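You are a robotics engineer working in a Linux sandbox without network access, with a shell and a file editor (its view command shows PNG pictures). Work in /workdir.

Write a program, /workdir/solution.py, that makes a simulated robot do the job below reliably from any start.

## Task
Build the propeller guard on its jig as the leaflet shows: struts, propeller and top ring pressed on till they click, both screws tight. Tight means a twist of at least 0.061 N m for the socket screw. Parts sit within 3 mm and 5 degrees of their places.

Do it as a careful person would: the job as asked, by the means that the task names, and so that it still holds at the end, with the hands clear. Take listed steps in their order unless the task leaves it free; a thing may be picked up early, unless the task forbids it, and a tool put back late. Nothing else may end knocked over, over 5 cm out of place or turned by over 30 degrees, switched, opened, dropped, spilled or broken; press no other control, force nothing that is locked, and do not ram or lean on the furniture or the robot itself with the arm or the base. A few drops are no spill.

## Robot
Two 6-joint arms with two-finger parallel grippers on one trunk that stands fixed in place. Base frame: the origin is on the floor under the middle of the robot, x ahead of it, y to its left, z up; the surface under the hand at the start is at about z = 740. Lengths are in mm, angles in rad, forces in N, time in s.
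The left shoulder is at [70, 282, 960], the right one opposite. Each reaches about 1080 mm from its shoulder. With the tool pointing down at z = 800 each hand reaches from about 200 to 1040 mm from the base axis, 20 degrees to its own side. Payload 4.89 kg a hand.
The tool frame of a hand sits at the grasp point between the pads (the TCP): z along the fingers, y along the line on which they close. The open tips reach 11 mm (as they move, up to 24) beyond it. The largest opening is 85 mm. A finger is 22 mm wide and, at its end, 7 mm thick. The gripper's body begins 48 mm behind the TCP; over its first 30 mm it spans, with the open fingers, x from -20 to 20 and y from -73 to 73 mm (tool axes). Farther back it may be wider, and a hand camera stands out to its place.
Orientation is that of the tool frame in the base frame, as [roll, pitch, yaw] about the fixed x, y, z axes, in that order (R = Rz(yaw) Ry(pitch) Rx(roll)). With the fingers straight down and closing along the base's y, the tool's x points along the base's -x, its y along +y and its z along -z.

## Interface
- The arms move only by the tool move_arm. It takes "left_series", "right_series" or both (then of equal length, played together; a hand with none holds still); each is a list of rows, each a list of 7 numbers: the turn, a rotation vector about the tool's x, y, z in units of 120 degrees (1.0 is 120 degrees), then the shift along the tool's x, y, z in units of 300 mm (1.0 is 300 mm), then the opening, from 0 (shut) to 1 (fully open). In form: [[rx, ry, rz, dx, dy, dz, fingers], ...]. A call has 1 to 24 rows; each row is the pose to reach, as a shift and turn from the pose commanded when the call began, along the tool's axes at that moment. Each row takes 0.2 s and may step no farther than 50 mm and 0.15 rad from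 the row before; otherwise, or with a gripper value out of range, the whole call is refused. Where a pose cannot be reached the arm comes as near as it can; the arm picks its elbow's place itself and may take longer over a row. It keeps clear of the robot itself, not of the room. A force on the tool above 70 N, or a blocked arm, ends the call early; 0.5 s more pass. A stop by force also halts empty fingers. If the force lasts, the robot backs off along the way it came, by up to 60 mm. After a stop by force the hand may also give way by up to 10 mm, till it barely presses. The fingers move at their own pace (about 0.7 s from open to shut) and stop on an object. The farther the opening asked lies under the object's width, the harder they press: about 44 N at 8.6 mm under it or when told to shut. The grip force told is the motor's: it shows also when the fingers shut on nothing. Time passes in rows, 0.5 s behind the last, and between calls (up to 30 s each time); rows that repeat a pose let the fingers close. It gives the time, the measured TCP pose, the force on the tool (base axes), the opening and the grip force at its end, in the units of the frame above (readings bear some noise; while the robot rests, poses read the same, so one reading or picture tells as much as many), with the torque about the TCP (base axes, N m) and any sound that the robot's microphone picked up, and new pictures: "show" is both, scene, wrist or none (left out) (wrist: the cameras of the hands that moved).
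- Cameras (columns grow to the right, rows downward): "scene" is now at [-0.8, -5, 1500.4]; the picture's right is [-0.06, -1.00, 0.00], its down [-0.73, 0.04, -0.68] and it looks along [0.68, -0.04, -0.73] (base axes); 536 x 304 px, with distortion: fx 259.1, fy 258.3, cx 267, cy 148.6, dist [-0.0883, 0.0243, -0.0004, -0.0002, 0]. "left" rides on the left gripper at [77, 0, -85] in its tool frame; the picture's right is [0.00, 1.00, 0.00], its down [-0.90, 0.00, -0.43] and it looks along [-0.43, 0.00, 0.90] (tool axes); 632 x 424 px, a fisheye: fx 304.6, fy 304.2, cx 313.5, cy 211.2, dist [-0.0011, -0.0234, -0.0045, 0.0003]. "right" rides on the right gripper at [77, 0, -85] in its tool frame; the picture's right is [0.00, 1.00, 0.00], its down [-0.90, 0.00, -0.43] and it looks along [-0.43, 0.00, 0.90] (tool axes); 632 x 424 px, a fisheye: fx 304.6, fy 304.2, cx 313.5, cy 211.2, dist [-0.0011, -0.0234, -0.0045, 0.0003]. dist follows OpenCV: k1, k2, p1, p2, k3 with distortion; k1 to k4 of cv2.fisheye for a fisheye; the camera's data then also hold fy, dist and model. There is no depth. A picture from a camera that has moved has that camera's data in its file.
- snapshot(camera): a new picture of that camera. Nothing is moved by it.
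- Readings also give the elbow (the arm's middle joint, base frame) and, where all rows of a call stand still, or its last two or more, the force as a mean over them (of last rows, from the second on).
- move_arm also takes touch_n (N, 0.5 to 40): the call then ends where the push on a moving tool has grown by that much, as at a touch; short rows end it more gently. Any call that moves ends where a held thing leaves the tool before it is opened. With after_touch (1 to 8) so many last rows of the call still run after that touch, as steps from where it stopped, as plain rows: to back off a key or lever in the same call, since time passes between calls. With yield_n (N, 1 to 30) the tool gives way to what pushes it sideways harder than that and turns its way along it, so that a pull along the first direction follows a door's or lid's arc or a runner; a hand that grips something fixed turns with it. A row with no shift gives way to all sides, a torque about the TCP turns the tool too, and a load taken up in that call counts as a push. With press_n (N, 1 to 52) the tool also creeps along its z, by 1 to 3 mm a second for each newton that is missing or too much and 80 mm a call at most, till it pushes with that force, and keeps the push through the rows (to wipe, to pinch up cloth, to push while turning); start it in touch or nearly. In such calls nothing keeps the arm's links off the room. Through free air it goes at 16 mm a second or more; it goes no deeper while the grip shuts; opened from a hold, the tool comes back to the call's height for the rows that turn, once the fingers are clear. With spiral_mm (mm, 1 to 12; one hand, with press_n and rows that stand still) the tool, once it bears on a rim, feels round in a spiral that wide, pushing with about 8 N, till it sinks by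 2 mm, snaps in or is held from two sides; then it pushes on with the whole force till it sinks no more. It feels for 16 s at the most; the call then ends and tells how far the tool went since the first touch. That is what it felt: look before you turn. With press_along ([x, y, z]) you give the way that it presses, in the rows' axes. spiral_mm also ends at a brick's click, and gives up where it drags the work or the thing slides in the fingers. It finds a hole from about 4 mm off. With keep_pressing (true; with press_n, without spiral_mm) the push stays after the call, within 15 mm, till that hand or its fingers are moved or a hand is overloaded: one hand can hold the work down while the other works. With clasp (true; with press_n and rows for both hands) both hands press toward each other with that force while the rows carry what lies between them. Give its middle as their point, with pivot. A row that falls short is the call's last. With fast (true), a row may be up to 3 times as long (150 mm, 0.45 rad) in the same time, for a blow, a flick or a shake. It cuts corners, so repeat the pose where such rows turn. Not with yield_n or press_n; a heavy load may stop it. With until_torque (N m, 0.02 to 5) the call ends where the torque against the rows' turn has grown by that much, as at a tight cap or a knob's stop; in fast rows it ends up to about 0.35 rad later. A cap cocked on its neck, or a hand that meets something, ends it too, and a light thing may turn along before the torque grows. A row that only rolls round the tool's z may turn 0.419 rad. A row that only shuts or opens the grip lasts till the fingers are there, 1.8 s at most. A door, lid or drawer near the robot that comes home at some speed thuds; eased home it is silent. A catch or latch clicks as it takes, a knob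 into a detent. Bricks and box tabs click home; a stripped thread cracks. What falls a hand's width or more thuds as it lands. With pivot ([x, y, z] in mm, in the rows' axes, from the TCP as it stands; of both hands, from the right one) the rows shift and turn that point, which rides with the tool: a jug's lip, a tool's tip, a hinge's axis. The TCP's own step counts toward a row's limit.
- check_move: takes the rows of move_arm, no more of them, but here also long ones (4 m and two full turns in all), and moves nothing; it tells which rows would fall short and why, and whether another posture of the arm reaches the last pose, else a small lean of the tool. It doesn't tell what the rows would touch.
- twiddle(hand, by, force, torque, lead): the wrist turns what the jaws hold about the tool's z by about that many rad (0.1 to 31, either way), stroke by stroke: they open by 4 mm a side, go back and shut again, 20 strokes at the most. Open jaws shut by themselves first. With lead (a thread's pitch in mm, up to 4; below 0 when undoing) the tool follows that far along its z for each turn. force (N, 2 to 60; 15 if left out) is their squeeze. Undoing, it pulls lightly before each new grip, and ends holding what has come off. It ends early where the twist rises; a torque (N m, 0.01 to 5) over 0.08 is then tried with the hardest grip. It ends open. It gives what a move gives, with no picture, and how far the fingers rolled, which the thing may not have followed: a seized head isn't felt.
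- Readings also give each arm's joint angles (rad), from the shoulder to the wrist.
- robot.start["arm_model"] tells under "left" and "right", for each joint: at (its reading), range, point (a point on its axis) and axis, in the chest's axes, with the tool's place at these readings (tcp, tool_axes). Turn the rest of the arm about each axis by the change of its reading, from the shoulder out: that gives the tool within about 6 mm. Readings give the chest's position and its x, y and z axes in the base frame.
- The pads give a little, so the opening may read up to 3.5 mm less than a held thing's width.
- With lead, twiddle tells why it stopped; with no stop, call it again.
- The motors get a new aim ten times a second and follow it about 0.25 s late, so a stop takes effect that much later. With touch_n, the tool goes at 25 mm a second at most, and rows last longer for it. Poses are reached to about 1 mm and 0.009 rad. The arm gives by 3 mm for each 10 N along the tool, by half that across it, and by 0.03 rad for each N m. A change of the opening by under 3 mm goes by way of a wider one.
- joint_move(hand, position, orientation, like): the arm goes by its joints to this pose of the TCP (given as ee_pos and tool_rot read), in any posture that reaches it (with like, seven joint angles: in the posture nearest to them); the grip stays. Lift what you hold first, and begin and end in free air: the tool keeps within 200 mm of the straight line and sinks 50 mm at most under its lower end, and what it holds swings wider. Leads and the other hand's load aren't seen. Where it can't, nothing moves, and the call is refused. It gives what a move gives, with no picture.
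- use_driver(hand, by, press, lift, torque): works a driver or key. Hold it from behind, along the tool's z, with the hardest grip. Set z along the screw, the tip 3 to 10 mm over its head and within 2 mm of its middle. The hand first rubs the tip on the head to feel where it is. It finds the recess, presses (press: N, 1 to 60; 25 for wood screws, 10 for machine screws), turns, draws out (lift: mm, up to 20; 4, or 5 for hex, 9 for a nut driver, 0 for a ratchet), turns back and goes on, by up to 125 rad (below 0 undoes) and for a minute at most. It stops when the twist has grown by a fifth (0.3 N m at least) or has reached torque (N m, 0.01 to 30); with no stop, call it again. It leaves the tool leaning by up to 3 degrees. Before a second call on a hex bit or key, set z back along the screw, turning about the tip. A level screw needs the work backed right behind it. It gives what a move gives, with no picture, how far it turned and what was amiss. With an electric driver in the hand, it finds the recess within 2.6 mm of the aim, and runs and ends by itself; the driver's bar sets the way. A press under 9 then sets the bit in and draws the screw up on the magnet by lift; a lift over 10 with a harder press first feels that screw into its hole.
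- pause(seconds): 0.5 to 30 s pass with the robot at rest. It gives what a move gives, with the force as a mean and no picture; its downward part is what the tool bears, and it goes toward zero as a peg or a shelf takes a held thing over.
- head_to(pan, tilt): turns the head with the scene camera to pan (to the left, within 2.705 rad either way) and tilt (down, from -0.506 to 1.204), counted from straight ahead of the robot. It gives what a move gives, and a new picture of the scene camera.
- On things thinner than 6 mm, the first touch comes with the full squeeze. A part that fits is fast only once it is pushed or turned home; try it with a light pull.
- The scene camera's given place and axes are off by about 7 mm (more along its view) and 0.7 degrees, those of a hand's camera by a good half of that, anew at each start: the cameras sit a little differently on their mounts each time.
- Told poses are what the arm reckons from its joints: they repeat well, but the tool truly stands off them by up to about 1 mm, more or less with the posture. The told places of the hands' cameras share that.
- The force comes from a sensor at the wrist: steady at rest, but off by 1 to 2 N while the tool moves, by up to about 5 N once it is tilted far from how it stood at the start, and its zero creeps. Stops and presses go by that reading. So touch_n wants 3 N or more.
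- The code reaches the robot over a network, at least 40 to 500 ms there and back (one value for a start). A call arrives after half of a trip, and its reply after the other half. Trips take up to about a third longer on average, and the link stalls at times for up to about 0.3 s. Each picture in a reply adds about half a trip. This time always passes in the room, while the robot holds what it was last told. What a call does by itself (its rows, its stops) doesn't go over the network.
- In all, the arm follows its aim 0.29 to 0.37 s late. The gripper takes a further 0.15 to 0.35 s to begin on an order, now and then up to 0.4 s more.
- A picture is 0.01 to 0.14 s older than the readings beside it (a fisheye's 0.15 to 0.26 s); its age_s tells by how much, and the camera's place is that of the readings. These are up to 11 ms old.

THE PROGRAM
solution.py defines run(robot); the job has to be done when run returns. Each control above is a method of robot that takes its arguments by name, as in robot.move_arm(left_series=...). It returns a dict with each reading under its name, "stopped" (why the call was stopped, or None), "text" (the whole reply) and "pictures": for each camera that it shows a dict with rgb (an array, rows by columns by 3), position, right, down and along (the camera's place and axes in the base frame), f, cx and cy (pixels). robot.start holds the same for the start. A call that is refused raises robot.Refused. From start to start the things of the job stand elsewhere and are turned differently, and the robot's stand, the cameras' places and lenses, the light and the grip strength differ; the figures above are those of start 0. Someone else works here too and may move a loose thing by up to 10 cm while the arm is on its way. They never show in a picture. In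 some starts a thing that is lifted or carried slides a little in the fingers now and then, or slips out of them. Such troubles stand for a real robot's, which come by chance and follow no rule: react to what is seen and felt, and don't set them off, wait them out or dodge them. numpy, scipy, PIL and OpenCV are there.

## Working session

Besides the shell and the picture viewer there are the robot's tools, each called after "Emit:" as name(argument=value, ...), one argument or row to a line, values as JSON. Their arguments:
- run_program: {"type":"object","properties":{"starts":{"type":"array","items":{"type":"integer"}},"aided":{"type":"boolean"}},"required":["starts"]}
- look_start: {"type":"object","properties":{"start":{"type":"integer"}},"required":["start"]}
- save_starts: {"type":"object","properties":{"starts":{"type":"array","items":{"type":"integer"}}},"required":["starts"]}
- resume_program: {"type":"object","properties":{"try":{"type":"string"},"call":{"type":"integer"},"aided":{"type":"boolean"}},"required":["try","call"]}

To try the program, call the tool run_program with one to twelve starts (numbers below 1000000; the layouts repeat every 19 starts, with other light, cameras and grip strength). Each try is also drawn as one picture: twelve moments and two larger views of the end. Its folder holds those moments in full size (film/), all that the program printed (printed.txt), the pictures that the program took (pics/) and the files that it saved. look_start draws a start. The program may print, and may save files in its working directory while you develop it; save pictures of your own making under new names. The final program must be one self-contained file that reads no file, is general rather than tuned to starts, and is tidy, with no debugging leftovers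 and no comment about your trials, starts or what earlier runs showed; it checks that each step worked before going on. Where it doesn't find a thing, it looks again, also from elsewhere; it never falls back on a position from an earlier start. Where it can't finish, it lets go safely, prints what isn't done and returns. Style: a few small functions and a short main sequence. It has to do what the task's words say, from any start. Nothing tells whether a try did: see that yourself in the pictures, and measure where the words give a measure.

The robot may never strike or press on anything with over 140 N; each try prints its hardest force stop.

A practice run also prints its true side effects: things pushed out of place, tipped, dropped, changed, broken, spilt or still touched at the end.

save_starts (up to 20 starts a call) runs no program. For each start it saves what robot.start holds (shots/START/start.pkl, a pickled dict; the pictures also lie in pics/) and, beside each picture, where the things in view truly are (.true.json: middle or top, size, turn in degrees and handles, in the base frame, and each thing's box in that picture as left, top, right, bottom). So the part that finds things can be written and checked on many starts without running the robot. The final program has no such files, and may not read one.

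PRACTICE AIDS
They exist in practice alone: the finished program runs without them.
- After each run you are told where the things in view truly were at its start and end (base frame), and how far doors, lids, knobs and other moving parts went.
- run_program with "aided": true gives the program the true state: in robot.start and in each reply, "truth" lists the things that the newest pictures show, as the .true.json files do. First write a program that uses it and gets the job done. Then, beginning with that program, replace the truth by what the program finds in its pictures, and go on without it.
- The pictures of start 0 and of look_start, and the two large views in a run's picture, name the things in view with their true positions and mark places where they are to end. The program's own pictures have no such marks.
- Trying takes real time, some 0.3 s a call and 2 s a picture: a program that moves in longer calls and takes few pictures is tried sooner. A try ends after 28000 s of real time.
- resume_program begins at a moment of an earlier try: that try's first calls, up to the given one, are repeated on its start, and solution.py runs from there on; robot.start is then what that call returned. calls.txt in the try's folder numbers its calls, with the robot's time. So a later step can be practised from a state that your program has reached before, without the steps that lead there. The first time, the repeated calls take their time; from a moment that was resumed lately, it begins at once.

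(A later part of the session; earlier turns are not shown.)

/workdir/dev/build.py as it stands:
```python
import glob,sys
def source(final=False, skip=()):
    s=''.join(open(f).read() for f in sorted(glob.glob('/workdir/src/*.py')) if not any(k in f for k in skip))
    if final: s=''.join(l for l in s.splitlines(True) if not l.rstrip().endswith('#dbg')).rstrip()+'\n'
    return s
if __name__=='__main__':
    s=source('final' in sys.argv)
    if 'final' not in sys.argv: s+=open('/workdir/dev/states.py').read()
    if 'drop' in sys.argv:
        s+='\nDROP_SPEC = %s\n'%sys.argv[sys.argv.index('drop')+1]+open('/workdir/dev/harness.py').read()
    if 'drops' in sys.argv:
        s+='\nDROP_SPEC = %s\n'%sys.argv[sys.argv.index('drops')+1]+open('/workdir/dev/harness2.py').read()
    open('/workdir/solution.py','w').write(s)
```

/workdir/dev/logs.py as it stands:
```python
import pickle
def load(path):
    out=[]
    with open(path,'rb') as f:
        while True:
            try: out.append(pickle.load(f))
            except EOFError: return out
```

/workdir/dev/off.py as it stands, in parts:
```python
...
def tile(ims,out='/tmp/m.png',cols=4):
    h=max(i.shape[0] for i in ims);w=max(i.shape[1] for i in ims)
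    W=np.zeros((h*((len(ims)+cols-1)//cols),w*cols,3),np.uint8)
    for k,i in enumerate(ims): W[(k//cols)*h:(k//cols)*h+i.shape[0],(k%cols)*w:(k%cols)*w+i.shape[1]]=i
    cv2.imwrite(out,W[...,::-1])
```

Emit:
run_program(
  starts=[76,79,88,82,93,90],
  aided=true,
)

```text
start 76: the program ran to its end; ended at 1500 s after 584 calls; force stops 0; side effects: none; picture: runs/042_start76/film.png
truly, at the start (base frame, mm): spoked middle ring middle [789.0, 328.0, 751.0], turned -94.0 degrees; carbon arm tube middle [587.0, 20.0, 760.0], turned -90.0 degrees; motor clamp middle [585.0, -216.0, 761.0], turned -101.0 degrees; guard strut middle [593.0, 408.0, 802.0], turned -90.0 degrees; guard strut middle [593.0, 362.0, 802.0], turned -90.0 degrees; guard strut middle [593.0, 317.0, 802.0], turned -90.0 degrees; guard strut middle [593.0, 272.0, 802.0], turned -90.0 degrees; guard strut middle [593.0, 227.0, 802.0], turned -90.0 degrees; guard strut middle [593.0, 182.0, 802.0], turned -90.0 degrees; socket screw middle [825.0, -149.0, 750.0], turned -173.0 degrees; socket screw middle [777.0, 171.0, 750.0], turned 120.0 degrees; white propeller middle [850.0, -388.0, 755.0], turned 113.0 degrees; top guard ring middle [790.0, -344.0, 747.0], turned -81.0 degrees; red hex key middle [885.0, -172.0, 797.0], turned -90.0 degrees; lower guard ring middle [763.0, 0.0, 754.0], turned -90.0 degrees
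truly, at the end (base frame, mm): spoked middle ring middle [763.0, 0.0, 802.0], turned -90.0 degrees; carbon arm tube middle [763.0, -65.0, 805.0], turned -90.0 degrees; motor clamp middle [763.0, 0.0, 827.0], turned -90.0 degrees; guard strut middle [713.0, 88.0, 807.0], turned -118.0 degrees; guard strut middle [814.0, 88.0, 807.0], turned -136.0 degrees; guard strut middle [662.0, 0.0, 807.0], turned -117.0 degrees; guard strut middle [864.0, 0.0, 807.0], turned -121.0 degrees; guard strut middle [712.0, -87.0, 807.0], turned -123.0 degrees; guard strut middle [813.0, -87.0, 807.0], turned -118.0 degrees; socket screw middle [768.0, 163.0, 743.0], turned 175.0 degrees; white propeller middle [850.0, -350.0, 748.0], turned 108.0 degrees; top guard ring middle [763.0, 0.0, 859.0], turned -30.0 degrees
{7: [0.37], 11: [1.18], 12: [0.89]}
Trying again: dropped on purpose
Trying again: the fingers missed the screw
Trying again: the screw is not where it was
Trying again: the fingers missed the screw
Trying again: the screw is not where it was
Trying again: the fingers missed the screw
Trying again: the fingers missed the screw
Trying again: the fingers missed the screw
Trying again: the screw is not where it was
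Trying again: the fingers missed the screw
Trying again: the fingers missed the screw
Trying again: the screw is not where it was
Trying again: the screw is not where it was
FAILED 12 Hopeless('too many mishaps')
Trying again: there is no free place for the propeller
Trying again: there is no free place for the propeller
Trying again: there is no free place for the propeller
Trying again: there is no free place for the propeller
Trying again: there is no free place for the propeller
Trying again: there is no free place for the propeller
Trying again: there is no free place for the propeller
Trying again: there is no free place for the propeller
Trying again: there is no free place for the propeller
Trying again: there is no free place for the propeller
Trying again: there is no free place for the propeller
Trying again: stopped in row 3 (right hand): the held thing left the tool; the commanded pose is now the measured one
FAILED 16 Hopeless('too many mishaps')

start 79: the program ran to its end; ended at 973 s after 370 calls; force stops 0; side effects: none; picture: runs/042_start79/film.png
truly, at the start (base frame, mm): spoked middle ring middle [735.0, 184.0, 751.0], turned -89.0 degrees; carbon arm tube middle [623.0, -67.0, 750.0], turned -91.0 degrees; motor clamp middle [628.0, -268.0, 761.0], turned 164.0 degrees; guard strut middle [593.0, 308.0, 802.0], turned -90.0 degrees; guard strut middle [593.0, 262.0, 802.0], turned -90.0 degrees; guard strut middle [593.0, 217.0, 802.0], turned -90.0 degrees; guard strut middle [593.0, 172.0, 802.0], turned -90.0 degrees; guard strut middle [593.0, 127.0, 802.0], turned -90.0 degrees; guard strut middle [593.0, 82.0, 802.0], turned -90.0 degrees; socket screw middle [677.0, 54.0, 750.0], turned -118.0 degrees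; white propeller middle [763.0, -463.0, 748.0], turned 117.0 degrees; top guard ring middle [787.0, -476.0, 747.0], turned -69.0 degrees; lower guard ring middle [763.0, -100.0, 754.0], turned -90.0 degrees; red hex key middle [885.0, -272.0, 797.0], turned -90.0 degrees
truly, at the end (base frame, mm): spoked middle ring middle [763.0, -100.0, 802.0], turned -90.0 degrees; carbon arm tube middle [760.0, -41.0, 808.0], turned -92.0 degrees; motor clamp middle [628.0, -268.0, 761.0], turned 164.0 degrees; guard strut middle [712.0, -13.0, 807.0], turned -117.0 degrees; guard strut middle [813.0, -12.0, 807.0], turned -117.0 degrees; guard strut middle [662.0, -100.0, 807.0], turned -122.0 degrees; guard strut middle [864.0, -100.0, 807.0], turned -120.0 degrees; guard strut middle [713.0, -188.0, 807.0], turned -120.0 degrees; guard strut middle [814.0, -187.0, 807.0], turned -117.0 degrees; socket screw middle [899.0, 189.0, 750.0], turned -175.0 degrees; socket screw middle [677.0, 44.0, 743.0], turned -164.0 degrees; white propeller middle [763.0, -463.0, 748.0], turned 117.0 degrees; top guard ring middle [787.0, -476.0, 747.0], turned -69.0 degrees
{7: [0.09], 8: [0.6], 9: [1.08], 10: [0.19], 'gauge': [0.32], 12: [0.01]}
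Trying again: dropped on purpose
Trying again: dropped on purpose
FAILED 9 Hopeless('no tube can be found and taken')

start 88: the program ran to its end; ended at 1376 s after 494 calls; force stops 0; side effects: none; picture: runs/042_start88/film.png
truly, at the start (base frame, mm): spoked middle ring middle [829.0, 393.0, 751.0], turned -102.0 degrees; carbon arm tube middle [587.0, 70.0, 760.0], turned -90.0 degrees; motor clamp middle [583.0, -97.0, 761.0], turned 90.0 degrees; guard strut middle [593.0, 458.0, 802.0], turned -90.0 degrees; guard strut middle [593.0, 412.0, 802.0], turned -90.0 degrees; guard strut middle [593.0, 367.0, 802.0], turned -90.0 degrees; guard strut middle [593.0, 322.0, 802.0], turned -90.0 degrees; guard strut middle [593.0, 277.0, 802.0], turned -90.0 degrees; guard strut middle [593.0, 232.0, 802.0], turned -90.0 degrees; socket screw middle [780.0, 239.0, 750.0], turned -137.0 degrees; socket screw middle [545.0, 215.0, 750.0], turned 104.0 degrees; white propeller middle [813.0, -317.0, 751.0], turned -26.0 degrees; top guard ring middle [725.0, -274.0, 747.0], turned -73.0 degrees; lower guard ring middle [763.0, 50.0, 754.0], turned -90.0 degrees; red hex key middle [885.0, -122.0, 797.0], turned -90.0 degrees
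truly, at the end (base frame, mm): spoked middle ring middle [763.0, 50.0, 802.0], turned -90.0 degrees; carbon arm tube middle [763.0, -16.0, 805.0], turned -90.0 degrees; motor clamp middle [707.0, 13.0, 768.0], turned 113.0 degrees; guard strut middle [713.0, 138.0, 807.0], turned -117.0 degrees; guard strut middle [814.0, 138.0, 807.0], turned -15.0 degrees; guard strut middle [662.0, 50.0, 807.0], turned -125.0 degrees; guard strut middle [864.0, 50.0, 807.0], turned -111.0 degrees; guard strut middle [712.0, -37.0, 807.0], turned -102.0 degrees; guard strut middle [813.0, -37.0, 807.0], turned -123.0 degrees; socket screw middle [783.0, 249.0, 743.0], turned 153.0 degrees; white propeller middle [813.0, -317.0, 751.0], turned -26.0 degrees; top guard ring middle [725.0, -274.0, 747.0], turned -73.0 degrees
{5: [1.04], 8: [0.45], 9: [0.74], 'gauge': [1.19], 12: [0.77]}
Trying again: dropped on purpose
Trying again: dropped on purpose
Trying again: the motor clamp is not where it was
Trying again: dropped on purpose
FAILED 10 Hopeless('no motor clamp can be found and taken')

start 82: the program ran to its end; ended at 2216 s after 850 calls; force stops 0; side effects: none; picture: runs/042_start82/film.png
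truly, at the start (base frame, mm): spoked middle ring middle [722.0, 311.0, 751.0], turned 176.0 degrees; carbon arm tube middle [487.0, -30.0, 760.0], turned -90.0 degrees; motor clamp middle [478.0, -236.0, 761.0], turned -176.0 degrees; guard strut middle [493.0, 358.0, 802.0], turned -90.0 degrees; guard strut middle [493.0, 312.0, 802.0], turned -90.0 degrees; guard strut middle [493.0, 267.0, 802.0], turned -90.0 degrees; guard strut middle [493.0, 222.0, 802.0], turned -90.0 degrees; guard strut middle [493.0, 177.0, 802.0], turned -90.0 degrees; guard strut middle [493.0, 132.0, 802.0], turned -90.0 degrees; socket screw middle [641.0, 127.0, 750.0], turned -25.0 degrees; socket screw middle [691.0, -209.0, 750.0], turned 133.0 degrees; white propeller middle [692.0, -369.0, 748.0], turned -127.0 degrees; top guard ring middle [640.0, -367.0, 747.0], turned -93.0 degrees; red hex key middle [785.0, -222.0, 797.0], turned -90.0 degrees; lower guard ring middle [663.0, -50.0, 754.0], turned -90.0 degrees
truly, at the end (base frame, mm): spoked middle ring middle [722.0, 311.0, 751.0], turned 176.0 degrees; carbon arm tube middle [487.0, -30.0, 760.0], turned -90.0 degrees; motor clamp middle [478.0, -236.0, 761.0], turned -176.0 degrees; guard strut middle [834.0, -330.0, 746.0], turned 92.0 degrees; guard strut middle [714.0, 37.0, 807.0], turned -120.0 degrees; guard strut middle [562.0, -50.0, 807.0], turned -122.0 degrees; guard strut middle [764.0, -50.0, 807.0], turned -116.0 degrees; guard strut middle [613.0, -138.0, 807.0], turned -119.0 degrees; guard strut middle [714.0, -138.0, 807.0], turned -124.0 degrees; socket screw middle [641.0, 127.0, 750.0], turned -25.0 degrees; socket screw middle [634.0, -331.0, 750.0], turned 133.0 degrees; white propeller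 middle [692.0, -369.0, 748.0], turned -127.0 degrees; top guard ring middle [640.0, -367.0, 747.0], turned -93.0 degrees; red hex key middle [785.0, -222.0, 797.0], turned -90.0 degrees; work gloves middle [984.0, -512.0, 753.0], turned -82.0 degrees; leaflet middle [988.0, -68.0, 873.0], turned -99.0 degrees
{6: [1.12], 8: [0.58], 11: [0.27], 'gauge': [0.79], 12: [0.58], 13: [0.45]}
Trying again: dropped on purpose
FAILED 7 SystemError('call cap')

start 93: the program ran to its end; ended at 862 s after 291 calls; force stops 0; side effects: none; picture: runs/042_start93/film.png
truly, at the start (base frame, mm): spoked middle ring middle [772.0, 295.0, 751.0], turned 4.0 degrees; carbon arm tube middle [706.0, 108.0, 750.0], turned -11.0 degrees; motor clamp middle [536.0, -284.0, 761.0], turned 143.0 degrees; guard strut middle [543.0, 308.0, 802.0], turned -90.0 degrees; guard strut middle [543.0, 262.0, 802.0], turned -90.0 degrees; guard strut middle [543.0, 217.0, 802.0], turned -90.0 degrees; guard strut middle [543.0, 172.0, 802.0], turned -90.0 degrees; guard strut middle [543.0, 127.0, 802.0], turned -90.0 degrees; guard strut middle [543.0, 82.0, 802.0], turned -90.0 degrees; socket screw middle [751.0, 60.0, 750.0], turned 8.0 degrees; white propeller middle [704.0, -483.0, 753.0], turned 58.0 degrees; top guard ring middle [730.0, -454.0, 747.0], turned -95.0 degrees; lower guard ring middle [713.0, -100.0, 754.0], turned -90.0 degrees; red hex key middle [835.0, -272.0, 797.0], turned -90.0 degrees
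truly, at the end (base frame, mm): spoked middle ring middle [716.0, -3.0, 767.0], turned -64.0 degrees; carbon arm tube middle [595.0, 203.0, 750.0], turned 87.0 degrees; motor clamp middle [536.0, -284.0, 761.0], turned 143.0 degrees; guard strut middle [662.0, -12.0, 807.0], turned -111.0 degrees; guard strut middle [763.0, -12.0, 807.0], turned -113.0 degrees; guard strut middle [612.0, -100.0, 807.0], turned -122.0 degrees; guard strut middle [814.0, -100.0, 807.0], turned -133.0 degrees; guard strut middle [662.0, -187.0, 807.0], turned -113.0 degrees; guard strut middle [763.0, -187.0, 807.0], turned -125.0 degrees; socket screw middle [751.0, 60.0, 750.0], turned 8.0 degrees; socket screw middle [982.0, 97.0, 750.0], turned 179.0 degrees; white propeller middle [704.0, -483.0, 753.0], turned 58.0 degrees; top guard ring middle [730.0, -454.0, 747.0], turned -95.0 degrees
{7: [0.7], 'gauge': [0.7]}
Trying again: dropped on purpose
FAILED 8 Hopeless('no middle ring can be found and taken')

start 90: the program ran to its end; ended at 2315 s after 850 calls; force stops 0; side effects: none; picture: runs/042_start90/film.png
truly, at the start (base frame, mm): spoked middle ring middle [809.0, 385.0, 751.0], turned -74.0 degrees; carbon arm tube middle [587.0, 20.0, 760.0], turned -90.0 degrees; motor clamp middle [595.0, -150.0, 761.0], turned -98.0 degrees; guard strut middle [593.0, 408.0, 802.0], turned -90.0 degrees; guard strut middle [593.0, 363.0, 802.0], turned -90.0 degrees; guard strut middle [593.0, 318.0, 802.0], turned -90.0 degrees; guard strut middle [593.0, 273.0, 802.0], turned -90.0 degrees; guard strut middle [593.0, 228.0, 802.0], turned -90.0 degrees; guard strut middle [593.0, 183.0, 802.0], turned -90.0 degrees; socket screw middle [810.0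, 227.0, 750.0], turned 73.0 degrees; white propeller middle [743.0, -259.0, 749.0], turned 27.0 degrees; top guard ring middle [736.0, -329.0, 747.0], turned -103.0 degrees; red hex key middle [885.0, -172.0, 797.0], turned -90.0 degrees; lower guard ring middle [763.0, 0.0, 754.0], turned -90.0 degrees
truly, at the end (base frame, mm): spoked middle ring middle [764.0, 1.0, 802.0], turned -90.0 degrees; carbon arm tube middle [893.0, -480.0, 750.0], turned -90.0 degrees; motor clamp middle [612.0, -199.0, 761.0], turned -90.0 degrees; guard strut middle [713.0, 88.0, 807.0], turned -117.0 degrees; guard strut middle [814.0, 88.0, 807.0], turned -120.0 degrees; guard strut middle [662.0, 0.0, 807.0], turned -116.0 degrees; guard strut middle [864.0, 1.0, 807.0], turned -108.0 degrees; guard strut middle [713.0, -87.0, 807.0], turned -123.0 degrees; guard strut middle [814.0, -87.0, 807.0], turned -116.0 degrees; socket screw middle [641.0, -200.0, 750.0], turned 25.0 degrees; socket screw middle [904.0, -67.0, 743.0], turned 52.0 degrees; white propeller middle [722.0, -259.0, 748.0], turned 21.0 degrees; top guard ring middle [735.0, -329.0, 747.0], turned -103.0 degrees; red hex key middle [835.0, -154.0, 748.0], turned -55.0 degrees; leaflet middle [1059.0, 10.0, 873.0], turned -84.0 degrees; lower guard ring middle [763.0, 1.0, 754.0], turned -90.0 degrees
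{7: [0.47], 8: [0.02], 9: [0.91], 10: [0.49], 'gauge': [0.59], 12: [0.03]}
Trying again: dropped on purpose
Trying again: dropped on purpose
Trying again: stopped in row 3 (left hand): the held thing left the tool; the commanded pose is now the measured one
Trying again: dropped on purpose
Trying again: dropped on purpose
Trying again: the fingers missed the screw
Trying again: the screw is not where it was
Trying again: the fingers missed the screw
Trying again: the screw is not where it was
Trying again: a screw may have fallen into the guard
FAILED 12 Hopeless('no middle ring can be found and taken')
Trying again: dropped on purpose
FAILED k SystemError('call cap')
```

```bash
cd /workdir/runs; awk '/DROP 11/{f=1} f' 042_start76/notes.txt | cut -c1-140 | grep -v "anchor\|STATE" | head -42; echo ...;  awk '/DROP 12|plan propeller/{f=1} f' 042_start76/notes.txt | cut -c1-140 | head -14; grep -A12 "left the tool" 042_start76/notes.txt | cut -c1-140 | tail -14
```

```text
...
[121] plan propeller right 0.05 (0, 0, 7) 0.0 0.0 aside
[121] TROUBLE there is no free place for the propeller
[123]    spot propeller [ 851.21 -388.28  755.26] 32.38 0.94 2
[123] plan propeller right 1.05 (0, 0, 7) 0.0 0.0 aside
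[123] TROUBLE there is no free place for the propeller
[125]    spot propeller [ 851.24 -388.29  755.58] 31.92 0.94 2
[125] plan propeller right 1.29 (0, 0, 7) 0.0 0.0 aside
[125] TROUBLE there is no free place for the propeller
[127]    spot propeller [ 850.89 -388.33  755.01] 31.98 0.95 2
[127] plan propeller right 2.05 (0, 0, 7) 0.0 0.0 aside
[127] TROUBLE there is no free place for the propeller
[129]    spot propeller [ 850.91 -388.39  755.12] 32.36 0.96 2
[129] plan propeller right 2.23 (0, 0, 7) 0.0 0.0 aside
[129] TROUBLE there is no free place for the propeller
[144] stopped: stopped in row 3 (right hand): the held thing left the tool; the commanded pose is now the measured one
[144] TROUBLE stopped in row 3 (right hand): the held thing left the tool; the commanded pose is now the measured one
[144] FAILED 16 too many mishaps
[144] STATE 13 557
[146]    spot top ring [ 789.17 -344.02  746.85] 0.02 0.8 2
[146] plan top ring right 5.07 (101, 0, 8.5) 0.0 0.02 0.0
[147] take top ring [ 789.8 -344.4  747.4] 0.92 [ 0.65 -0.42  0.51]
[147] grip top ring 16.1 [-0.3 -0.1  1. ] [-0.27  0.38 -0.2 ]
[148] held top ring [763.6   0.5 880.4] 0.71 0.71 0.72 [0.1  0.37 0.32] [-1.58 -1.55  1.05]
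[148] anchor middle ring [763.7   1.2 798.7] 0.91 [0.33 0.98 0.16] [ 0.98  0.42 -1.53]
[148] touch top ring True 0.5 [-1.   0.3  1.5] heard: snap
```

```bash
cd /workdir/runs; awk '/STATE 11/{f=1} f' 042_start76/notes.txt | cut -c1-140 | grep -v "anchor\|STATE" | head -50; cd ../dev; cat > /tmp/x.py <<'E'
from logs import load
L=load('/workdir/runs/042_start76/log.pkl'); last=None
for k,d in enumerate(L):
    s=[(t['centre'],t['tilt'],t['yaw']) for t in d['truth'] if 'screw' in t['name'] and t['centre'][2]<800 and t['centre'][1]>0]
    if s and s!=last: print(k,s); last=s
E
python - < /tmp/x.py
```

```text
[85]    spot screw [758.35 182.37 750.51] 0.02 0.31 2
[85] plan screw left 5.01 (0, 0, 18.5) 0 0.02 0.0
[86] take screw [757.5 182.  750.5] 0.35 [-0.81 -0.35 -0.05]
[86] grip screw 0.0 [ 0.   0.8 -1.3] [ 0.16 -0.44 -0.24]
[86] TROUBLE the fingers missed the screw
[88]    spot screw [759.73 176.3  750.5 ] 0.01 0.36 2
[88] plan screw left 5.57 (0, 0, 18.5) 0 0.01 0.0
[89] take screw [759.8 176.3 750.5] 0.29 [ 0.07 -0.01  0.  ]
[89] TROUBLE the screw is not where it was
[91]    spot screw [760.14 176.29 750.49] 0.02 0.36 2
[91] plan screw left 6.01 (0, 0, 18.5) 0 0.02 0.0
[92] take screw [759.4 176.8 750.4] 0.39 [-0.73  0.51 -0.04]
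[92] grip screw 0.0 [0.2 1.1 0. ] [-0.32  0.45 -0.09]
[92] TROUBLE the fingers missed the screw
[94]    spot screw [760.52 171.74 750.48] 0.01 0.37 2
[94] plan screw left 6.57 (0, 0, 18.5) 0 0.01 0.0
[95] take screw [760.2 172.4 750.4] 0.25 [-0.29  0.66 -0.03]
[95] TROUBLE the screw is not where it was
[97]    spot screw [760.96 171.1  750.47] 0.02 0.31 2
[97] plan screw left 7.01 (0, 0, 18.5) 0 0.02 0.0
[98] take screw [761.2 171.  750.5] 0.35 [ 0.24 -0.07  0.02]
[98] grip screw 0.0 [ 0.4  0.9 -1. ] [-0.14 -0.3   0.06]
[98] TROUBLE the fingers missed the screw
[100]    spot screw [761.38 169.69 750.49] 0.02 0.39 2
[100] plan screw left 7.57 (0, 0, 18.5) 0 0.02 0.0
[101] take screw [761.6 169.6 750.5] 0.38 [ 0.27 -0.12  0.01]
[101] grip screw 0.0 [ 0.3  0.9 -1.1] [ 0.02 -0.03 -0.04]
[101] TROUBLE the fingers missed the screw
[103]    spot screw [761.61 169.91 750.51] 0.02 0.32 2
[103] plan screw left 7.78 (0, 0, 18.5) 12 11.99 12.0
[104] take screw [760.3 169.6 750.5] 0.42 [-1.31 -0.27 -0.05]
[104] grip screw 0.0 [ 0.   1.5 -0.5] [ 0.31  0.41 -0.04]
[104] TROUBLE the fingers missed the screw
[106]    spot screw [762.8  175.26 750.48] 0.02 0.27 2
[106] plan screw left 7.78 (0, 0, 18.5) -12 12.0 12.0
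[107] take screw [762.5 176.  750.5] 0.14 [-0.31  0.75 -0.  ]
[107] TROUBLE the screw is not where it was
[109]    spot screw [761.68 169.93 750.5 ] 0.02 0.29 2
[109] plan screw left 8.01 (0, 0, 18.5) 0 0.02 0.0
[110] take screw [761.2 169.8 750.5] 0.3 [-0.52 -0.11 -0.03]
[110] grip screw 0.0 [ 0.2  1.3 -0.5] [-0.1   0.2   0.05]
[110] TROUBLE the fingers missed the screw
[112]    spot screw [762.02 167.95 750.47] 0.01 0.25 2
[112] plan screw left 8.43 (0, 0, 18.5) 12 12.01 12.0
[113] take screw [761.4 167.8 750.5] 0.33 [-0.65 -0.13  0.  ]
[113] grip screw 0.0 [ 0.4  1.5 -0.8] [ 0.14 -0.04 -0.06]
[113] TROUBLE the fingers missed the screw
[115]    spot screw [762.46 165.99 750.48] 0.02 0.31 2
[115] plan screw left 8.45 (0, 0, 18.5) -12 11.99 12.0
[116] take screw [763.  165.8 750.5] 0.09 [ 0.57 -0.21  0.02]
0 [([777.0, 171.0, 750.0], 0, 120.0)]
53 [([764.0, 174.0, 744.0], 91, -162.0)]
62 [([765.0, 173.0, 743.0], 82, 169.0)]
86 [([765.0, 173.0, 743.0], 82, 170.0)]
92 [([766.0, 168.0, 743.0], 82, 172.0)]
98 [([766.0, 166.0, 743.0], 82, 173.0)]
101 [([767.0, 166.0, 743.0], 82, 173.0)]
110 [([768.0, 163.0, 743.0], 82, 175.0)]
```

```bash
cd /workdir/runs; for s in 79:8 88:9 93:7; do echo == $s; awk "/DROP ${s#*:}/{f=1} f" 042_start${s%:*}/notes.txt | cut -c1-140 | grep -v "anchor\|STATE" | head -24; done
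```

```text
== 79:8
[71] DROP 8 tube 0.6 [-10.8    1.27 166.1 ]
[71] TROUBLE dropped on purpose
[75]    spot tube [757.59 -39.82 811.74] 79.57 0.06 4
[75]    spot tube [766.58 -36.96 839.99] 55.08 0.03 4
[75] inspect failed tube [ 756.54 -112.76  897.07]
[77] shows middle ring [763.4 -99.6 799. ] 0.75 [-0.1  -0.02  0.53] [ 0.71 -0.94  3.22]
[97]    spot tube [758.48 -38.06 816.79] 75.12 0.07 4
[97] inspect failed tube [763.5  -99.57 748.5 ]
[117]    spot tube [758.4  -38.3  816.53] 75.31 0.07 4
[117]    spot tube [766.3  -24.14 831.17] 59.53 0.05 4
[117] inspect failed tube [763.5  -99.57 748.5 ]
[117] FAILED 9 no tube can be found and taken
== 88:9
[96] DROP 9 motor clamp 0.74 [ -0.34   1.08 173.5 ]
[96] TROUBLE dropped on purpose
[100]    spot motor clamp [727.39   5.96 809.69] 97.85 0.02 4
[100]    spot motor clamp [704.63   2.16 787.75] 97.24 0.02 4
[100]    spot motor clamp [734.8    8.06 847.25] 111.94 0.02 4
[100] inspect failed motor clamp [762.73  50.99 906.23]
[102] shows tube [762.5 -16.2 805.1] 0.7 [-0.43 -0.12  0.1 ] [-4.71 -1.37 -2.43]
[122]    spot motor clamp [726.    -1.18 805.73] 93.13 0.05 4
[122]    spot motor clamp [716.17   0.75 786.04] 96.79 0.04 4
[122]    spot motor clamp [727.32  -1.29 831.34] 87.45 0.04 4
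[122] inspect failed motor clamp [763.04  49.92 769.75]
[124]    spot motor clamp [1002.55 -330.74  758.75] 96.94 0.16 2
[124]    spot motor clamp [1014.44 -312.99  766.73] 96.96 0.16 2
[124]    spot motor clamp [1019.71 -352.39  766.75] 96.97 0.1 2
[126]    spot motor clamp [1112.04 -334.88  778.62] 97.03 0.22 4
[126]    spot motor clamp [1017.73 -314.09  764.81] 97.15 0.18 4
[126]    spot motor clamp [1012.78 -336.49  764.6 ] 96.81 0.17 4
[126] inspect failed motor clamp [1006.94 -330.61  758.72]
[130]    spot motor clamp [1107.86 -318.51  763.71] 126.88 0.35 4
[130] rake motor clamp None
[150]    spot motor clamp [721.04  -1.65 816.72] 92.88 0.05 4
[150]    spot motor clamp [715.28   1.68 784.96] 96.87 0.05 4
[150]    spot motor clamp [724.8    3.94 848.66] 102.63 0.04 4
[150] inspect failed motor clamp [763.04  49.92 769.75]
== 93:7
[53] DROP 7 middle ring 0.7 [  5.78  33.97 155.9 ]
[53] TROUBLE dropped on purpose
[57] cradle 1.3
[57] cradle 1.3
[57] cradle -0.4
[57] cradle -2.81
[57]    spot middle ring [716.12  -3.   763.96] 3.41 0.47 4
[57] rake middle ring False
[61] cradle 1.69
[61] cradle 0.49
[61] cradle 1.69
[61]    spot middle ring [716.16  -2.99 763.94] 3.36 0.37 4
[61] rake middle ring False
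[81] cradle -1.28
[81] cradle 1.28
[81] cradle 0.09
[81] cradle -0.61
[81]    spot middle ring [715.51  -3.63 763.38] 3.14 0.48 4
[81] rake middle ring False
[101] cradle -0.96
[101] cradle 0.97
[101]    spot middle ring [715.52  -3.43 763.27] 3.12 0.48 4
[101] rake middle ring False
[101] FAILED 8 no middle ring can be found and taken
```

```bash
cd /workdir/runs; for s in 82:6; do echo == $s; awk "/DROP ${s#*:}/{f=1} f" 042_start${s%:*}/notes.txt | cut -c1-140 | grep -v "anchor\|STATE" | head -60; done
```

```text
== 82:6
[56] DROP 6 strut 1.12 [-50.15  88.05 216.7 ]
[56] TROUBLE dropped on purpose
[60]    spot strut [593.78  16.5  754.84] 88.49 0.65 4
[64]    spot strut [593.88  16.14 754.14] 91.04 0.55 4
[64] plan strut right 2.62 (0, 0, 20) -90 1.04 aside
[65] take strut [594.7  15.4 754.3] 0.73 [ 0.68 -0.98  0.09]
[65] grip strut 12.5 [-0.2  0.3  0.8] [-0.19  0.26 -0.3 ]
[67]    spot strut [ 833.53 -331.07  744.32] 91.94 0.73 2
[67] plan strut right 0.24 (0, 0, 52) -90 1.94 aside
[68] take strut [ 833.4 -330.5  744.3] 0.65 [-0.53  0.97 -0.04]
[68] grip strut 8.4 [-0.2  0.1  0.9] [ 0.36 -0.34  0.54]
[70]    spot strut [ 832.92 -330.6   745.96] 91.71 0.56 2
[70] plan strut right 0.19 (0, 0, 52) -90 1.71 aside
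[71] take strut [ 833.4 -330.2  745.8] 0.62 [ 0.52  0.36 -0.07]
[71] grip strut 8.7 [-0.7  0.6  0.7] [-0.22 -0.12 -0.18]
[73]    spot strut [ 832.84 -330.57  746.05] 91.7 0.54 2
[73] plan strut right 0.19 (0, 0, 52) -90 1.7 aside
[74] take strut [ 832.7 -330.   746. ] 0.65 [-0.13  0.54 -0.03]
[74] grip strut 8.7 [-0.7 -0.2  1.1] [-0.16 -0.22 -0.31]
[76]    spot strut [ 833.6  -329.78  746.02] 91.6 0.58 2
[76] plan strut right 0.18 (0, 0, 52) -90 1.6 aside
[77] take strut [ 833.9 -329.8  745.8] 0.66 [ 0.27 -0.16 -0.06]
[77] grip strut 8.7 [-0.4 -0.2  0.9] [ 0.36 -0.12 -0.02]
[79]    spot strut [ 833.64 -329.96  745.96] 91.57 0.6 2
[79] plan strut right 0.18 (0, 0, 52) -90 1.57 aside
[80] take strut [ 834.3 -329.9  745.8] 0.63 [ 0.7  -0.04 -0.05]
[80] grip strut 8.7 [-0.6  0.1  0.5] [-0.13  0.12  0.17]
[82]    spot strut [ 832.28 -330.28  745.74] 92.14 0.69 2
[82] plan strut right 0.21 (0, 0, 52) -90 2.14 aside
[83] take strut [ 832.4 -330.   745.6] 0.64 [ 0.09  0.16 -0.03]
[83] grip strut 8.7 [-0.4 -0.7  0.3] [ 0.08 -0.07 -0.12]
[85]    spot strut [ 833.41 -330.13  745.96] 91.63 0.54 2
[85] plan strut right 0.19 (0, 0, 52) -90 1.63 aside
[86] take strut [ 833.5 -329.8  745.8] 0.67 [ 0.07  0.53 -0.04]
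[86] grip strut 8.7 [-0.5 -0.1  0.6] [0.08 0.13 0.01]
[88]    spot strut [ 832.87 -329.91  745.97] 91.54 0.56 2
[88] plan strut right 0.18 (0, 0, 52) -90 1.54 aside
[89] take strut [ 834.3 -329.6  745.9] 0.61 [ 1.42  0.21 -0.01]
[89] grip strut 8.7 [-0.4 -0.3  0.4] [-0.15 -0.36 -0.06]
[91]    spot strut [ 833.15 -330.51  745.93] 91.77 0.56 2
[91] plan strut right 0.19 (0, 0, 52) -90 1.77 aside
[92] take strut [ 833.5 -330.2  745.8] 0.54 [ 0.36  0.33 -0.08]
[92] grip strut 8.7 [ 0.1 -0.2  0. ] [ 0.14 -0.04 -0.06]
[94]    spot strut [ 833.1  -330.05  745.52] 91.99 0.66 2
[94] plan strut right 0.2 (0, 0, 52) -90 1.99 aside
[95] take strut [ 834.2 -329.8  745.5] 0.65 [ 1.07  0.25 -0.01]
[95] grip strut 8.7 [-0.6 -0.3  0. ] [-0.19 -0.11 -0.03]
[97]    spot strut [ 831.6  -330.82  745.88] 91.77 0.56 2
[97] plan strut right 0.19 (0, 0, 52) -90 1.77 aside
[98] take strut [ 832.7 -330.   745.7] 0.58 [ 1.05  1.16 -0.03]
[98] grip strut 8.7 [-0.4 -0.5 -0.1] [ 0.03 -0.13  0.39]
[100]    spot strut [ 831.75 -329.74  745.97] 91.56 0.5 2
[120]    spot strut [497.79 -14.31 754.16] 91.34 0.25 4
[120]    spot strut [496.01 -33.18 746.15] 91.55 0.23 4
[120]    spot strut [520.18 -49.77 799.39] 20.8 0.17 4
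[120] inspect failed strut [663.25 -50.25 803.5 ]
[124]    spot strut [ 797.32 -222.05  793.25] 153.69 0.23 4
[124]    spot strut [ 798.43 -231.73  817.76] 173.43 0.19 4
[124]    spot strut [ 793.4 -234.8  838.4] 167.91 0.18 4
[124] inspect failed strut [ 831.91 -330.39  747.46]
```

```bash
cd /workdir/dev; cat > /tmp/x.py <<'E'
from off import *
ims=[]
for run,ks in (('042_start79',(71,73)),('042_start88',(96,97,98,99))):
    L=load(f'/workdir/runs/{run}/log.pkl')
    print([t for t in L[ks[0]]['truth'] if ('tube' in t['name'] if '79' in run else 'clamp' in t['name'])])
    ims+=[L[k]['rgb'] for k in ks]
tile(ims,cols=2)
E
python - < /tmp/x.py; awk "/DROP 10/{f=1} f" ../runs/042_start90/notes.txt | cut -c1-120 | grep -v "anchor\|STATE\|cradle" | head -90
```

```text
[{'name': 'carbon arm tube', 'centre': [760.0, -41.0, 808.0], 'size': [170.0, 24.0, 24.0], 'yaw': -92.0, 'tilt': 35, 'foot_top_z': [780.0, 837.0]}]
[{'name': 'motor clamp', 'centre': [707.0, 13.0, 768.0], 'size': [40.0, 72.0, 43.0], 'yaw': 113.0, 'tilt': 147, 'foot_top_z': [727.0, 808.0]}]
[115] DROP 10 screw 0.49 [ 30.62  -0.03 172.  ]
[115] TROUBLE dropped on purpose
[119]    spot screw [904.04 -68.16 743.63] 84.0 0.7 4
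[121] shows motor clamp [762.    0.3 827.8] 0.82 [-0.76 -0.21  0.57] [-7.18  0.96 -2.62]
[123]    spot screw [903.72 -67.2  743.65] 84.0 0.7 2
[123] rake screw None
[125]    spot screw [799.71 238.24 750.49] 0.02 0.26 2
[125] plan screw left 2.52 (0, 0, 18.5) 0 0.02 0.0
[126] take screw [799.7 237.7 750.5] 0.35 [-0.04 -0.53 -0.01]
[126] grip screw 0.0 [ 0.5  0.7 -1.7] [-0.15  0.04 -0.15]
[126] TROUBLE the fingers missed the screw
[128]    spot screw [903.9  -67.6  743.65] 84.0 0.54 2
[128] rake screw None
[130]    spot screw [798.21 239.57 750.51] 0.01 0.34 2
[130] plan screw left 3.19 (0, 0, 18.5) 0 0.01 0.0
[131] take screw [798.7 239.8 750.5] 0.04 [ 0.47  0.2  -0.01]
[131] TROUBLE the screw is not where it was
[133]    spot screw [903.75 -67.28 743.65] 84.0 0.63 2
[133] rake screw None
[135]    spot screw [798.27 239.34 750.49] 0.02 0.33 2
[135] plan screw left 3.52 (0, 0, 18.5) 0 0.02 0.0
[136] take screw [797.8 239.5 750.5] 0.3 [-0.47  0.18 -0.02]
[136] grip screw 0.0 [ 1.3  0.6 -1.1] [-0.17  0.17  0.32]
[136] TROUBLE the fingers missed the screw
[138]    spot screw [903.96 -67.24 743.65] 84.0 0.57 2
[138] rake screw None
[140]    spot screw [793.91 224.31 750.49] 0.02 0.34 2
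[140] plan screw left 4.19 (0, 0, 18.5) 0 0.02 0.0
[141] take screw [793.9 224.3 750.5] 0.0 [0. 0. 0.]
[141] TROUBLE the screw is not where it was
[143]    spot screw [903.74 -66.97 743.65] 84.0 0.65 2
[143] rake screw None
[145]    spot screw [795.07 230.06 750.49] 0.01 0.22 2
[147]    spot screw [803.87 226.22 743.65] 84.0 0.84 4
[147] plan screw right 3.59 (0, 0, 18.5) -42 42.0 aside
[148] take screw [803.8 226.6 743.6] 1.0 [-0.13 -0.01  0.  ]
[148] grip screw 8.1 [-0.3 -1.6  1.1] [ 0.2  -0.02 -0.03]
[150]    spot screw [ 630.6  -199.17  750.53] 0.01 0.75 2
[150] plan screw right 4.52 (0, 0, 18.5) 0 0.01 0.0
[151] take screw [ 631.2 -199.2  750.6] 0.91 [0.6  0.01 0.05]
[151] grip screw 8.1 [-0.9  0.1  0.5] [ 0.46 -0.23  0.77]
[152] touch screw True 5.08 [-0.7  0.1  0.8] 
[154] shows screw [791.5   0.4 815.6] 0.65 [-0.28  0.05  0.07] [-0.05 -0.05 -0.01]
[156]    spot screw [903.91 -67.7  743.65] 84.0 0.75 2
[156] rake screw None
[176]    spot screw [665.46   3.8  869.86] 28.92 0.33 4
[176]    spot screw [ 736.18 -109.8   771.35] 21.99 0.28 4
[176]    spot screw [810.9  105.41 750.47] 0.02 0.13 4
[176] inspect failed screw [762.78   0.33 759.  ]
[178]    spot screw [904.41 -67.84 743.65] 84.0 0.73 2
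[178] rake screw None
[180]    spot screw [650.79  38.5  750.5 ] 0.02 0.15 2
[180]    spot screw [665.36  65.36 750.49] 0.01 0.07 2
[182]    spot screw [658.99 -45.22 758.52] 0.03 0.28 4
[182]    spot screw [727.98 108.72 750.5 ] 0.03 0.24 4
[182]    spot screw [708.81 101.77 750.48] 0.02 0.18 4
[182] inspect failed screw [657.01  55.71 750.47]
[202]    spot screw [811.56  79.81 843.16] 13.28 0.25 4
[202]    spot screw [661.12   3.22 865.85] 44.81 0.24 4
[202]    spot screw [856.35   7.72 848.93] 16.22 0.23 4
[202] inspect failed screw [762.78   0.33 759.  ]
[204]    spot screw [903.75 -67.37 743.65] 84.0 0.73 2
[204] rake screw None
[206]    spot screw [649.02  33.71 750.49] 0.01 0.14 2
[206]    spot screw [661.88  60.85 750.49] 0.01 0.09 2
[208]    spot screw [776.13 110.31 758.5 ] 0.04 0.35 4
[208]    spot screw [656.76 -56.73 758.54] 0.03 0.29 4
[208]    spot screw [654.1  -36.5  750.54] 0.01 0.19 4
[208] inspect failed screw [652.8   44.82 750.49]
[208] rake screw False
[208] plan motor clamp right 0.01 (0, 0, 23) 0 0.0 aside
[209] take motor clamp [762.6   0.6 827.4] 0.83 [-0.14  0.31  0.1 ]
[209] grip motor clamp 34.8 [-0.8  0.2  0.2] [-0.11  0.02  0.13]
[211]    spot motor clamp [ 612.12 -199.64  761.28] 0.09 0.53 2
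[211] plan tube right 1.08 (0, 0, -15) 90 0.0 aside
[212] take tube [763.4 -64.2 805.2] 0.66 [0.73 1.47 0.2 ]
[212] grip tube 15.6 [-1.3  0.6  0.8] [-0.31 -0.18 -0.33]
[214]    spot tube [ 893.21 -480.25  749.93] 88.35 0.83 2
[214] rake middle ring False
[214] TROUBLE a screw may have fallen into the guard
[218]    spot screw [903.72 -68.18 743.65] 84.0 0.59 4
[218]    spot screw [858.99  -8.26 855.95] 32.99 0.28 4
[218]    spot screw [673.17 -35.14 773.37] 28.49 0.27 4
[218] inspect failed screw [762.78   0.33 759.  ]
[222]    spot middle ring [763.44   0.6  798.9 ] 0.04 0.55 4
[222] rake middle ring False
[242]    spot middle ring [763.54   0.63 798.88] 0.03 0.56 4
[242] rake middle ring False
[262]    spot middle ring [763.3    0.66 798.87] 0.07 0.56 4
[262] rake middle ring False
```

View /tmp/m.png

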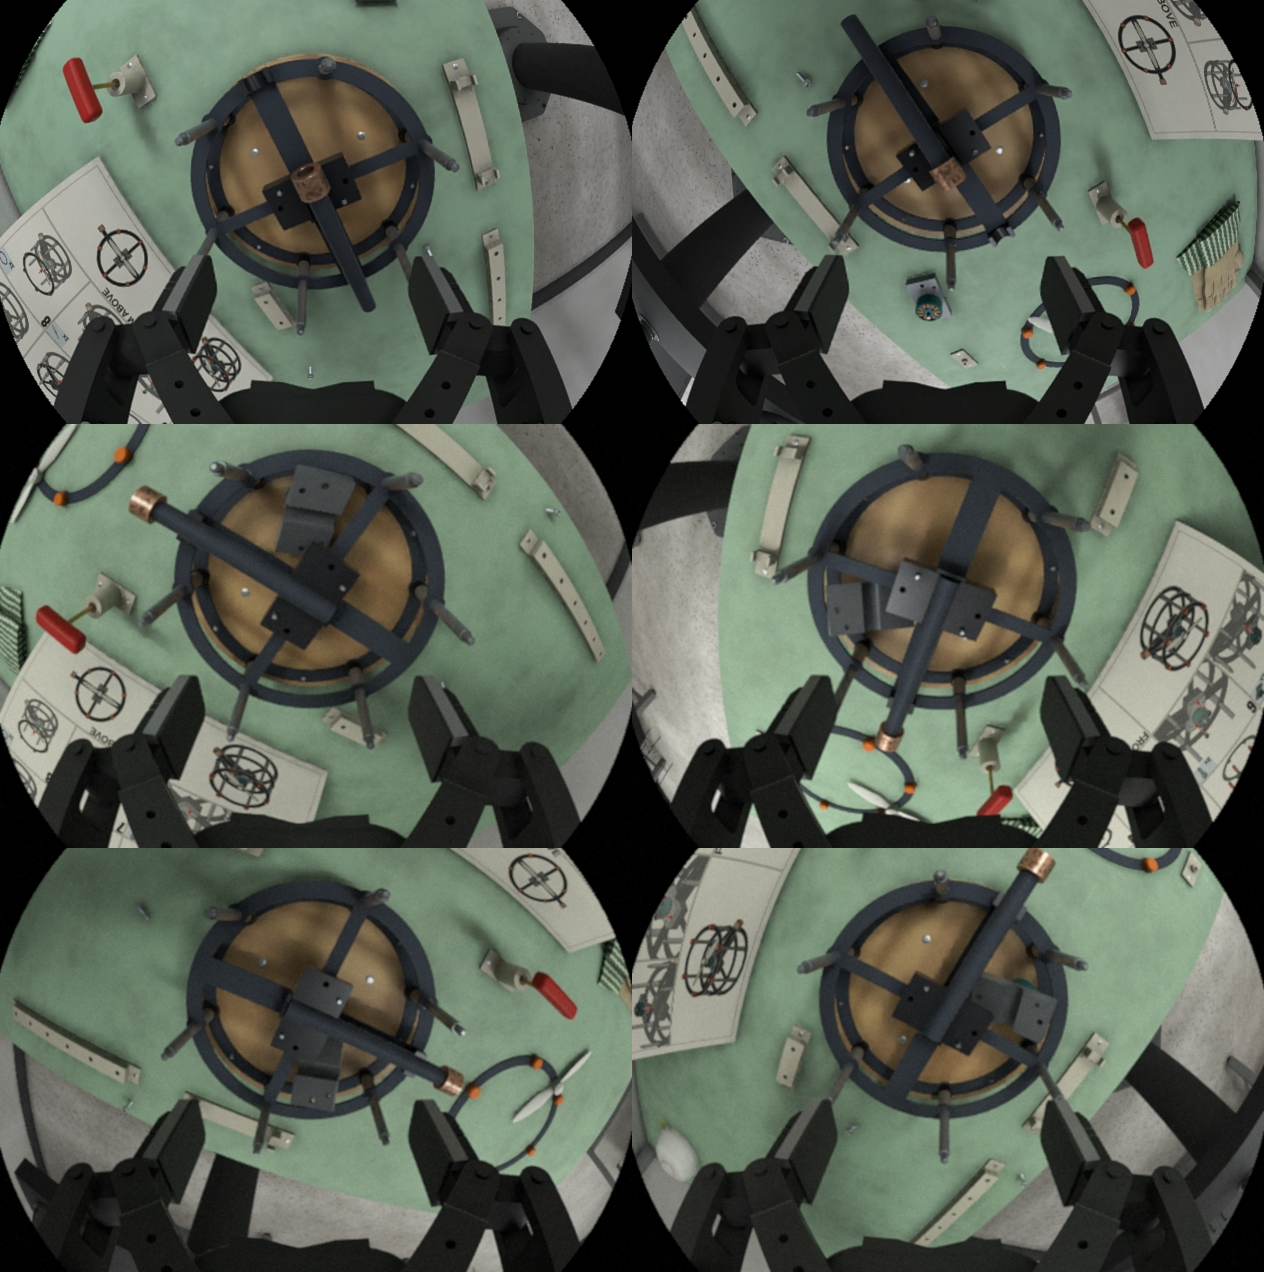

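```bash
cd /workdir/runs; grep -l "left the tool\|slipped out" */printed.txt */notes.txt 2>/dev/null | cut -d/ -f1 | sort -u | tr '\n' ' '; echo; head -5 041_start71/calls.txt | cut -c1-300; grep -n -B5 "left the tool" 041_start71/calls.txt | cut -c1-250
```

```text
007_start0 022_start20 023_start20 028_start23 029_start25 029_start38 032_start1008 041_start71 041_start75 042_start76 042_start90 
1 2.1 s move_arm
2 3.0 s move_arm
3 5.8 s move_arm
4 6.7 s move_arm
5 7.9 s head_to
```

```bash
cd /workdir/runs; for r in 022_start20 023_start20 028_start23 029_start25 029_start38 032_start1008 041_start71 041_start75 042_start76 042_start90; do echo == $r; cat $r/notes.txt $r/printed.txt 2>/dev/null | grep -B3 -A3 -m1 "left the tool\|slipped out" | cut -c1-140 | grep -v "stopped: \|anchor"; done
```

```text
== 022_start20
[46] plan strut left 0.08 0.03 0.0
[47] take strut [543.1 367.9 802.2] 0.92 [ 0.11  0.47 -0.05]
[47] grip strut 8.8 [0.2 0.1 0.2] [ 0.22 -0.29 -0.18]
[47] TROUBLE stopped in row 2 (left hand): the held thing left the tool; the commanded pose is now the measured one
[49] identify strut [542.8 412.8 802. ] 0.83 0.67
[49] identify strut [608.7 402.9 802. ] 0.82 0.31
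== 023_start20
[34] plan strut right 0.04 0.25 0.0
[35] take strut [542.8 277.3 801.8] 0.87 [-0.06 -0.02 -0.08]
[35] grip strut 8.8 [0.6 0.2 0.5] [ 0.13 -0.15  0.05]
[35] TROUBLE stopped in row 8 (right hand): the held thing left the tool; the commanded pose is now the measured one
[39] inspect failed strut [662.1  -38.18 802.  ]
[41] inspect strut [543.15 322.52 801.92] 0.12 0.23 2
== 028_start23
[76] plan motor clamp left 0.19 0.06 0.0
[77] take motor clamp [ 484.4 -141.6  761.5] 0.75 [ 0.02 -0.05  0.16]
[77] grip motor clamp 34.8 [-2.4  1.   1.8] [-0.17  0.49  0.13]
[77] TROUBLE stopped in row 5 (left hand): the held thing left the tool; the commanded pose is now the measured one
[79] inspect motor clamp [ 491.05 -141.05  761.31] 0.05 0.58 2
[79] plan motor clamp left 0.18 0.05 0.0
== 029_start25
[67] plan middle ring left 0.55 0.19 0.0
[68] take middle ring [722.7 312.3 748.4] 0.91 [-0.56 -0.12  0.35]
[68] grip middle ring 72.1 [-1.4 -3.1  5. ] [ 0.3  -0.25  0.06]
[68] TROUBLE stopped in row 5 (left hand): the held thing left the tool; the commanded pose is now the measured one
[70] cradle -1.18
[70] cradle -0.89
== 029_start38
[34] plan strut right 0.03 0.14 0.0
[35] take strut [593.  227.9 802.1] 0.85 [-0.03  0.19  0.01]
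[35] grip strut 8.8 [-0.2 -0.4 -0.1] [ 0.03 -0.02 -0.24]
[35] TROUBLE stopped in row 2 (right hand): the held thing left the tool; the commanded pose is now the measured one
[39] inspect failed strut [713.23 -86.77 802.  ]
[41] inspect strut [593.19 272.66 802.08] 0.1 0.54 2
== 032_start1008
Trying again: stopped in row 14 (right hand): the held thing left the tool; the commanded pose is now the measured one
== 041_start71
[116] plan propeller right 6.73 (0, 0, 7) 0.0 0.7 0.0
[117] take propeller [ 741.8 -259.8  749.3] 0.84 [-0.75 -0.55  0.35]
[117] grip propeller 19.9 [ 0.8 -2.  -0.5] [ 0.02  0.18 -0.26]
[117] TROUBLE stopped in row 1 (right hand): the held thing left the tool; the commanded pose is now the measured one
[121]    spot propeller [ 725.32 -242.44  751.26] 10.98 0.83 4
[123]    spot propeller [ 725.23 -242.6   750.99] 12.04 0.86 2
== 041_start75
[70] plan motor clamp right 0.1 (0, 0, 23) 0 0.2 0.0
[71] take motor clamp [ 673.5 -215.6  761.3] 0.54 [ 0.14 -0.12 -0.04]
[71] grip motor clamp 34.9 [ 0.5  0.1 -0.3] [-0.05 -0.51 -0.07]
[71] TROUBLE stopped in row 5 (right hand): the held thing left the tool; the commanded pose is now the measured one
[75]    spot motor clamp [ 657.07 -218.58  761.38] 0.29 0.69 4
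[77] shows tube [ 762.4 -117.4  805.6] 0.72 [-0.44  0.01  0.6 ] [-0.37  1.83  0.05]
== 042_start76
[143] plan propeller right 4.05 (0, 0, 7) 0.0 0.0 aside
[144] take propeller [ 851.3 -388.8  755.3] 0.87 [ 0.4  -0.37  0.09]
[144] grip propeller 19.2 [-1.2  0.4  6.2] [-0.42 -0.08 -3.55]
[144] TROUBLE stopped in row 3 (right hand): the held thing left the tool; the commanded pose is now the measured one
[144] FAILED 16 too many mishaps
[144] STATE 13 557
== 042_start90
[78] plan tube left 5.48 (0, 0, -80) -90 1.5 aside
[79] take tube [614.4  33.3 749.7] 0.96 [-0.16 -0.62 -0.05]
[79] grip tube 15.6 [ 0.6  0.6 -0.9] [ 0.5  -0.04 -0.13]
[79] TROUBLE stopped in row 3 (left hand): the held thing left the tool; the commanded pose is now the measured one
[83]    spot tube [614.26  36.15 750.13] 88.54 0.79 4
[85] shows middle ring [762.    0.9 798.9] 0.72 [-0.74  0.53  0.43] [-0.42  0.41  0.34]
```

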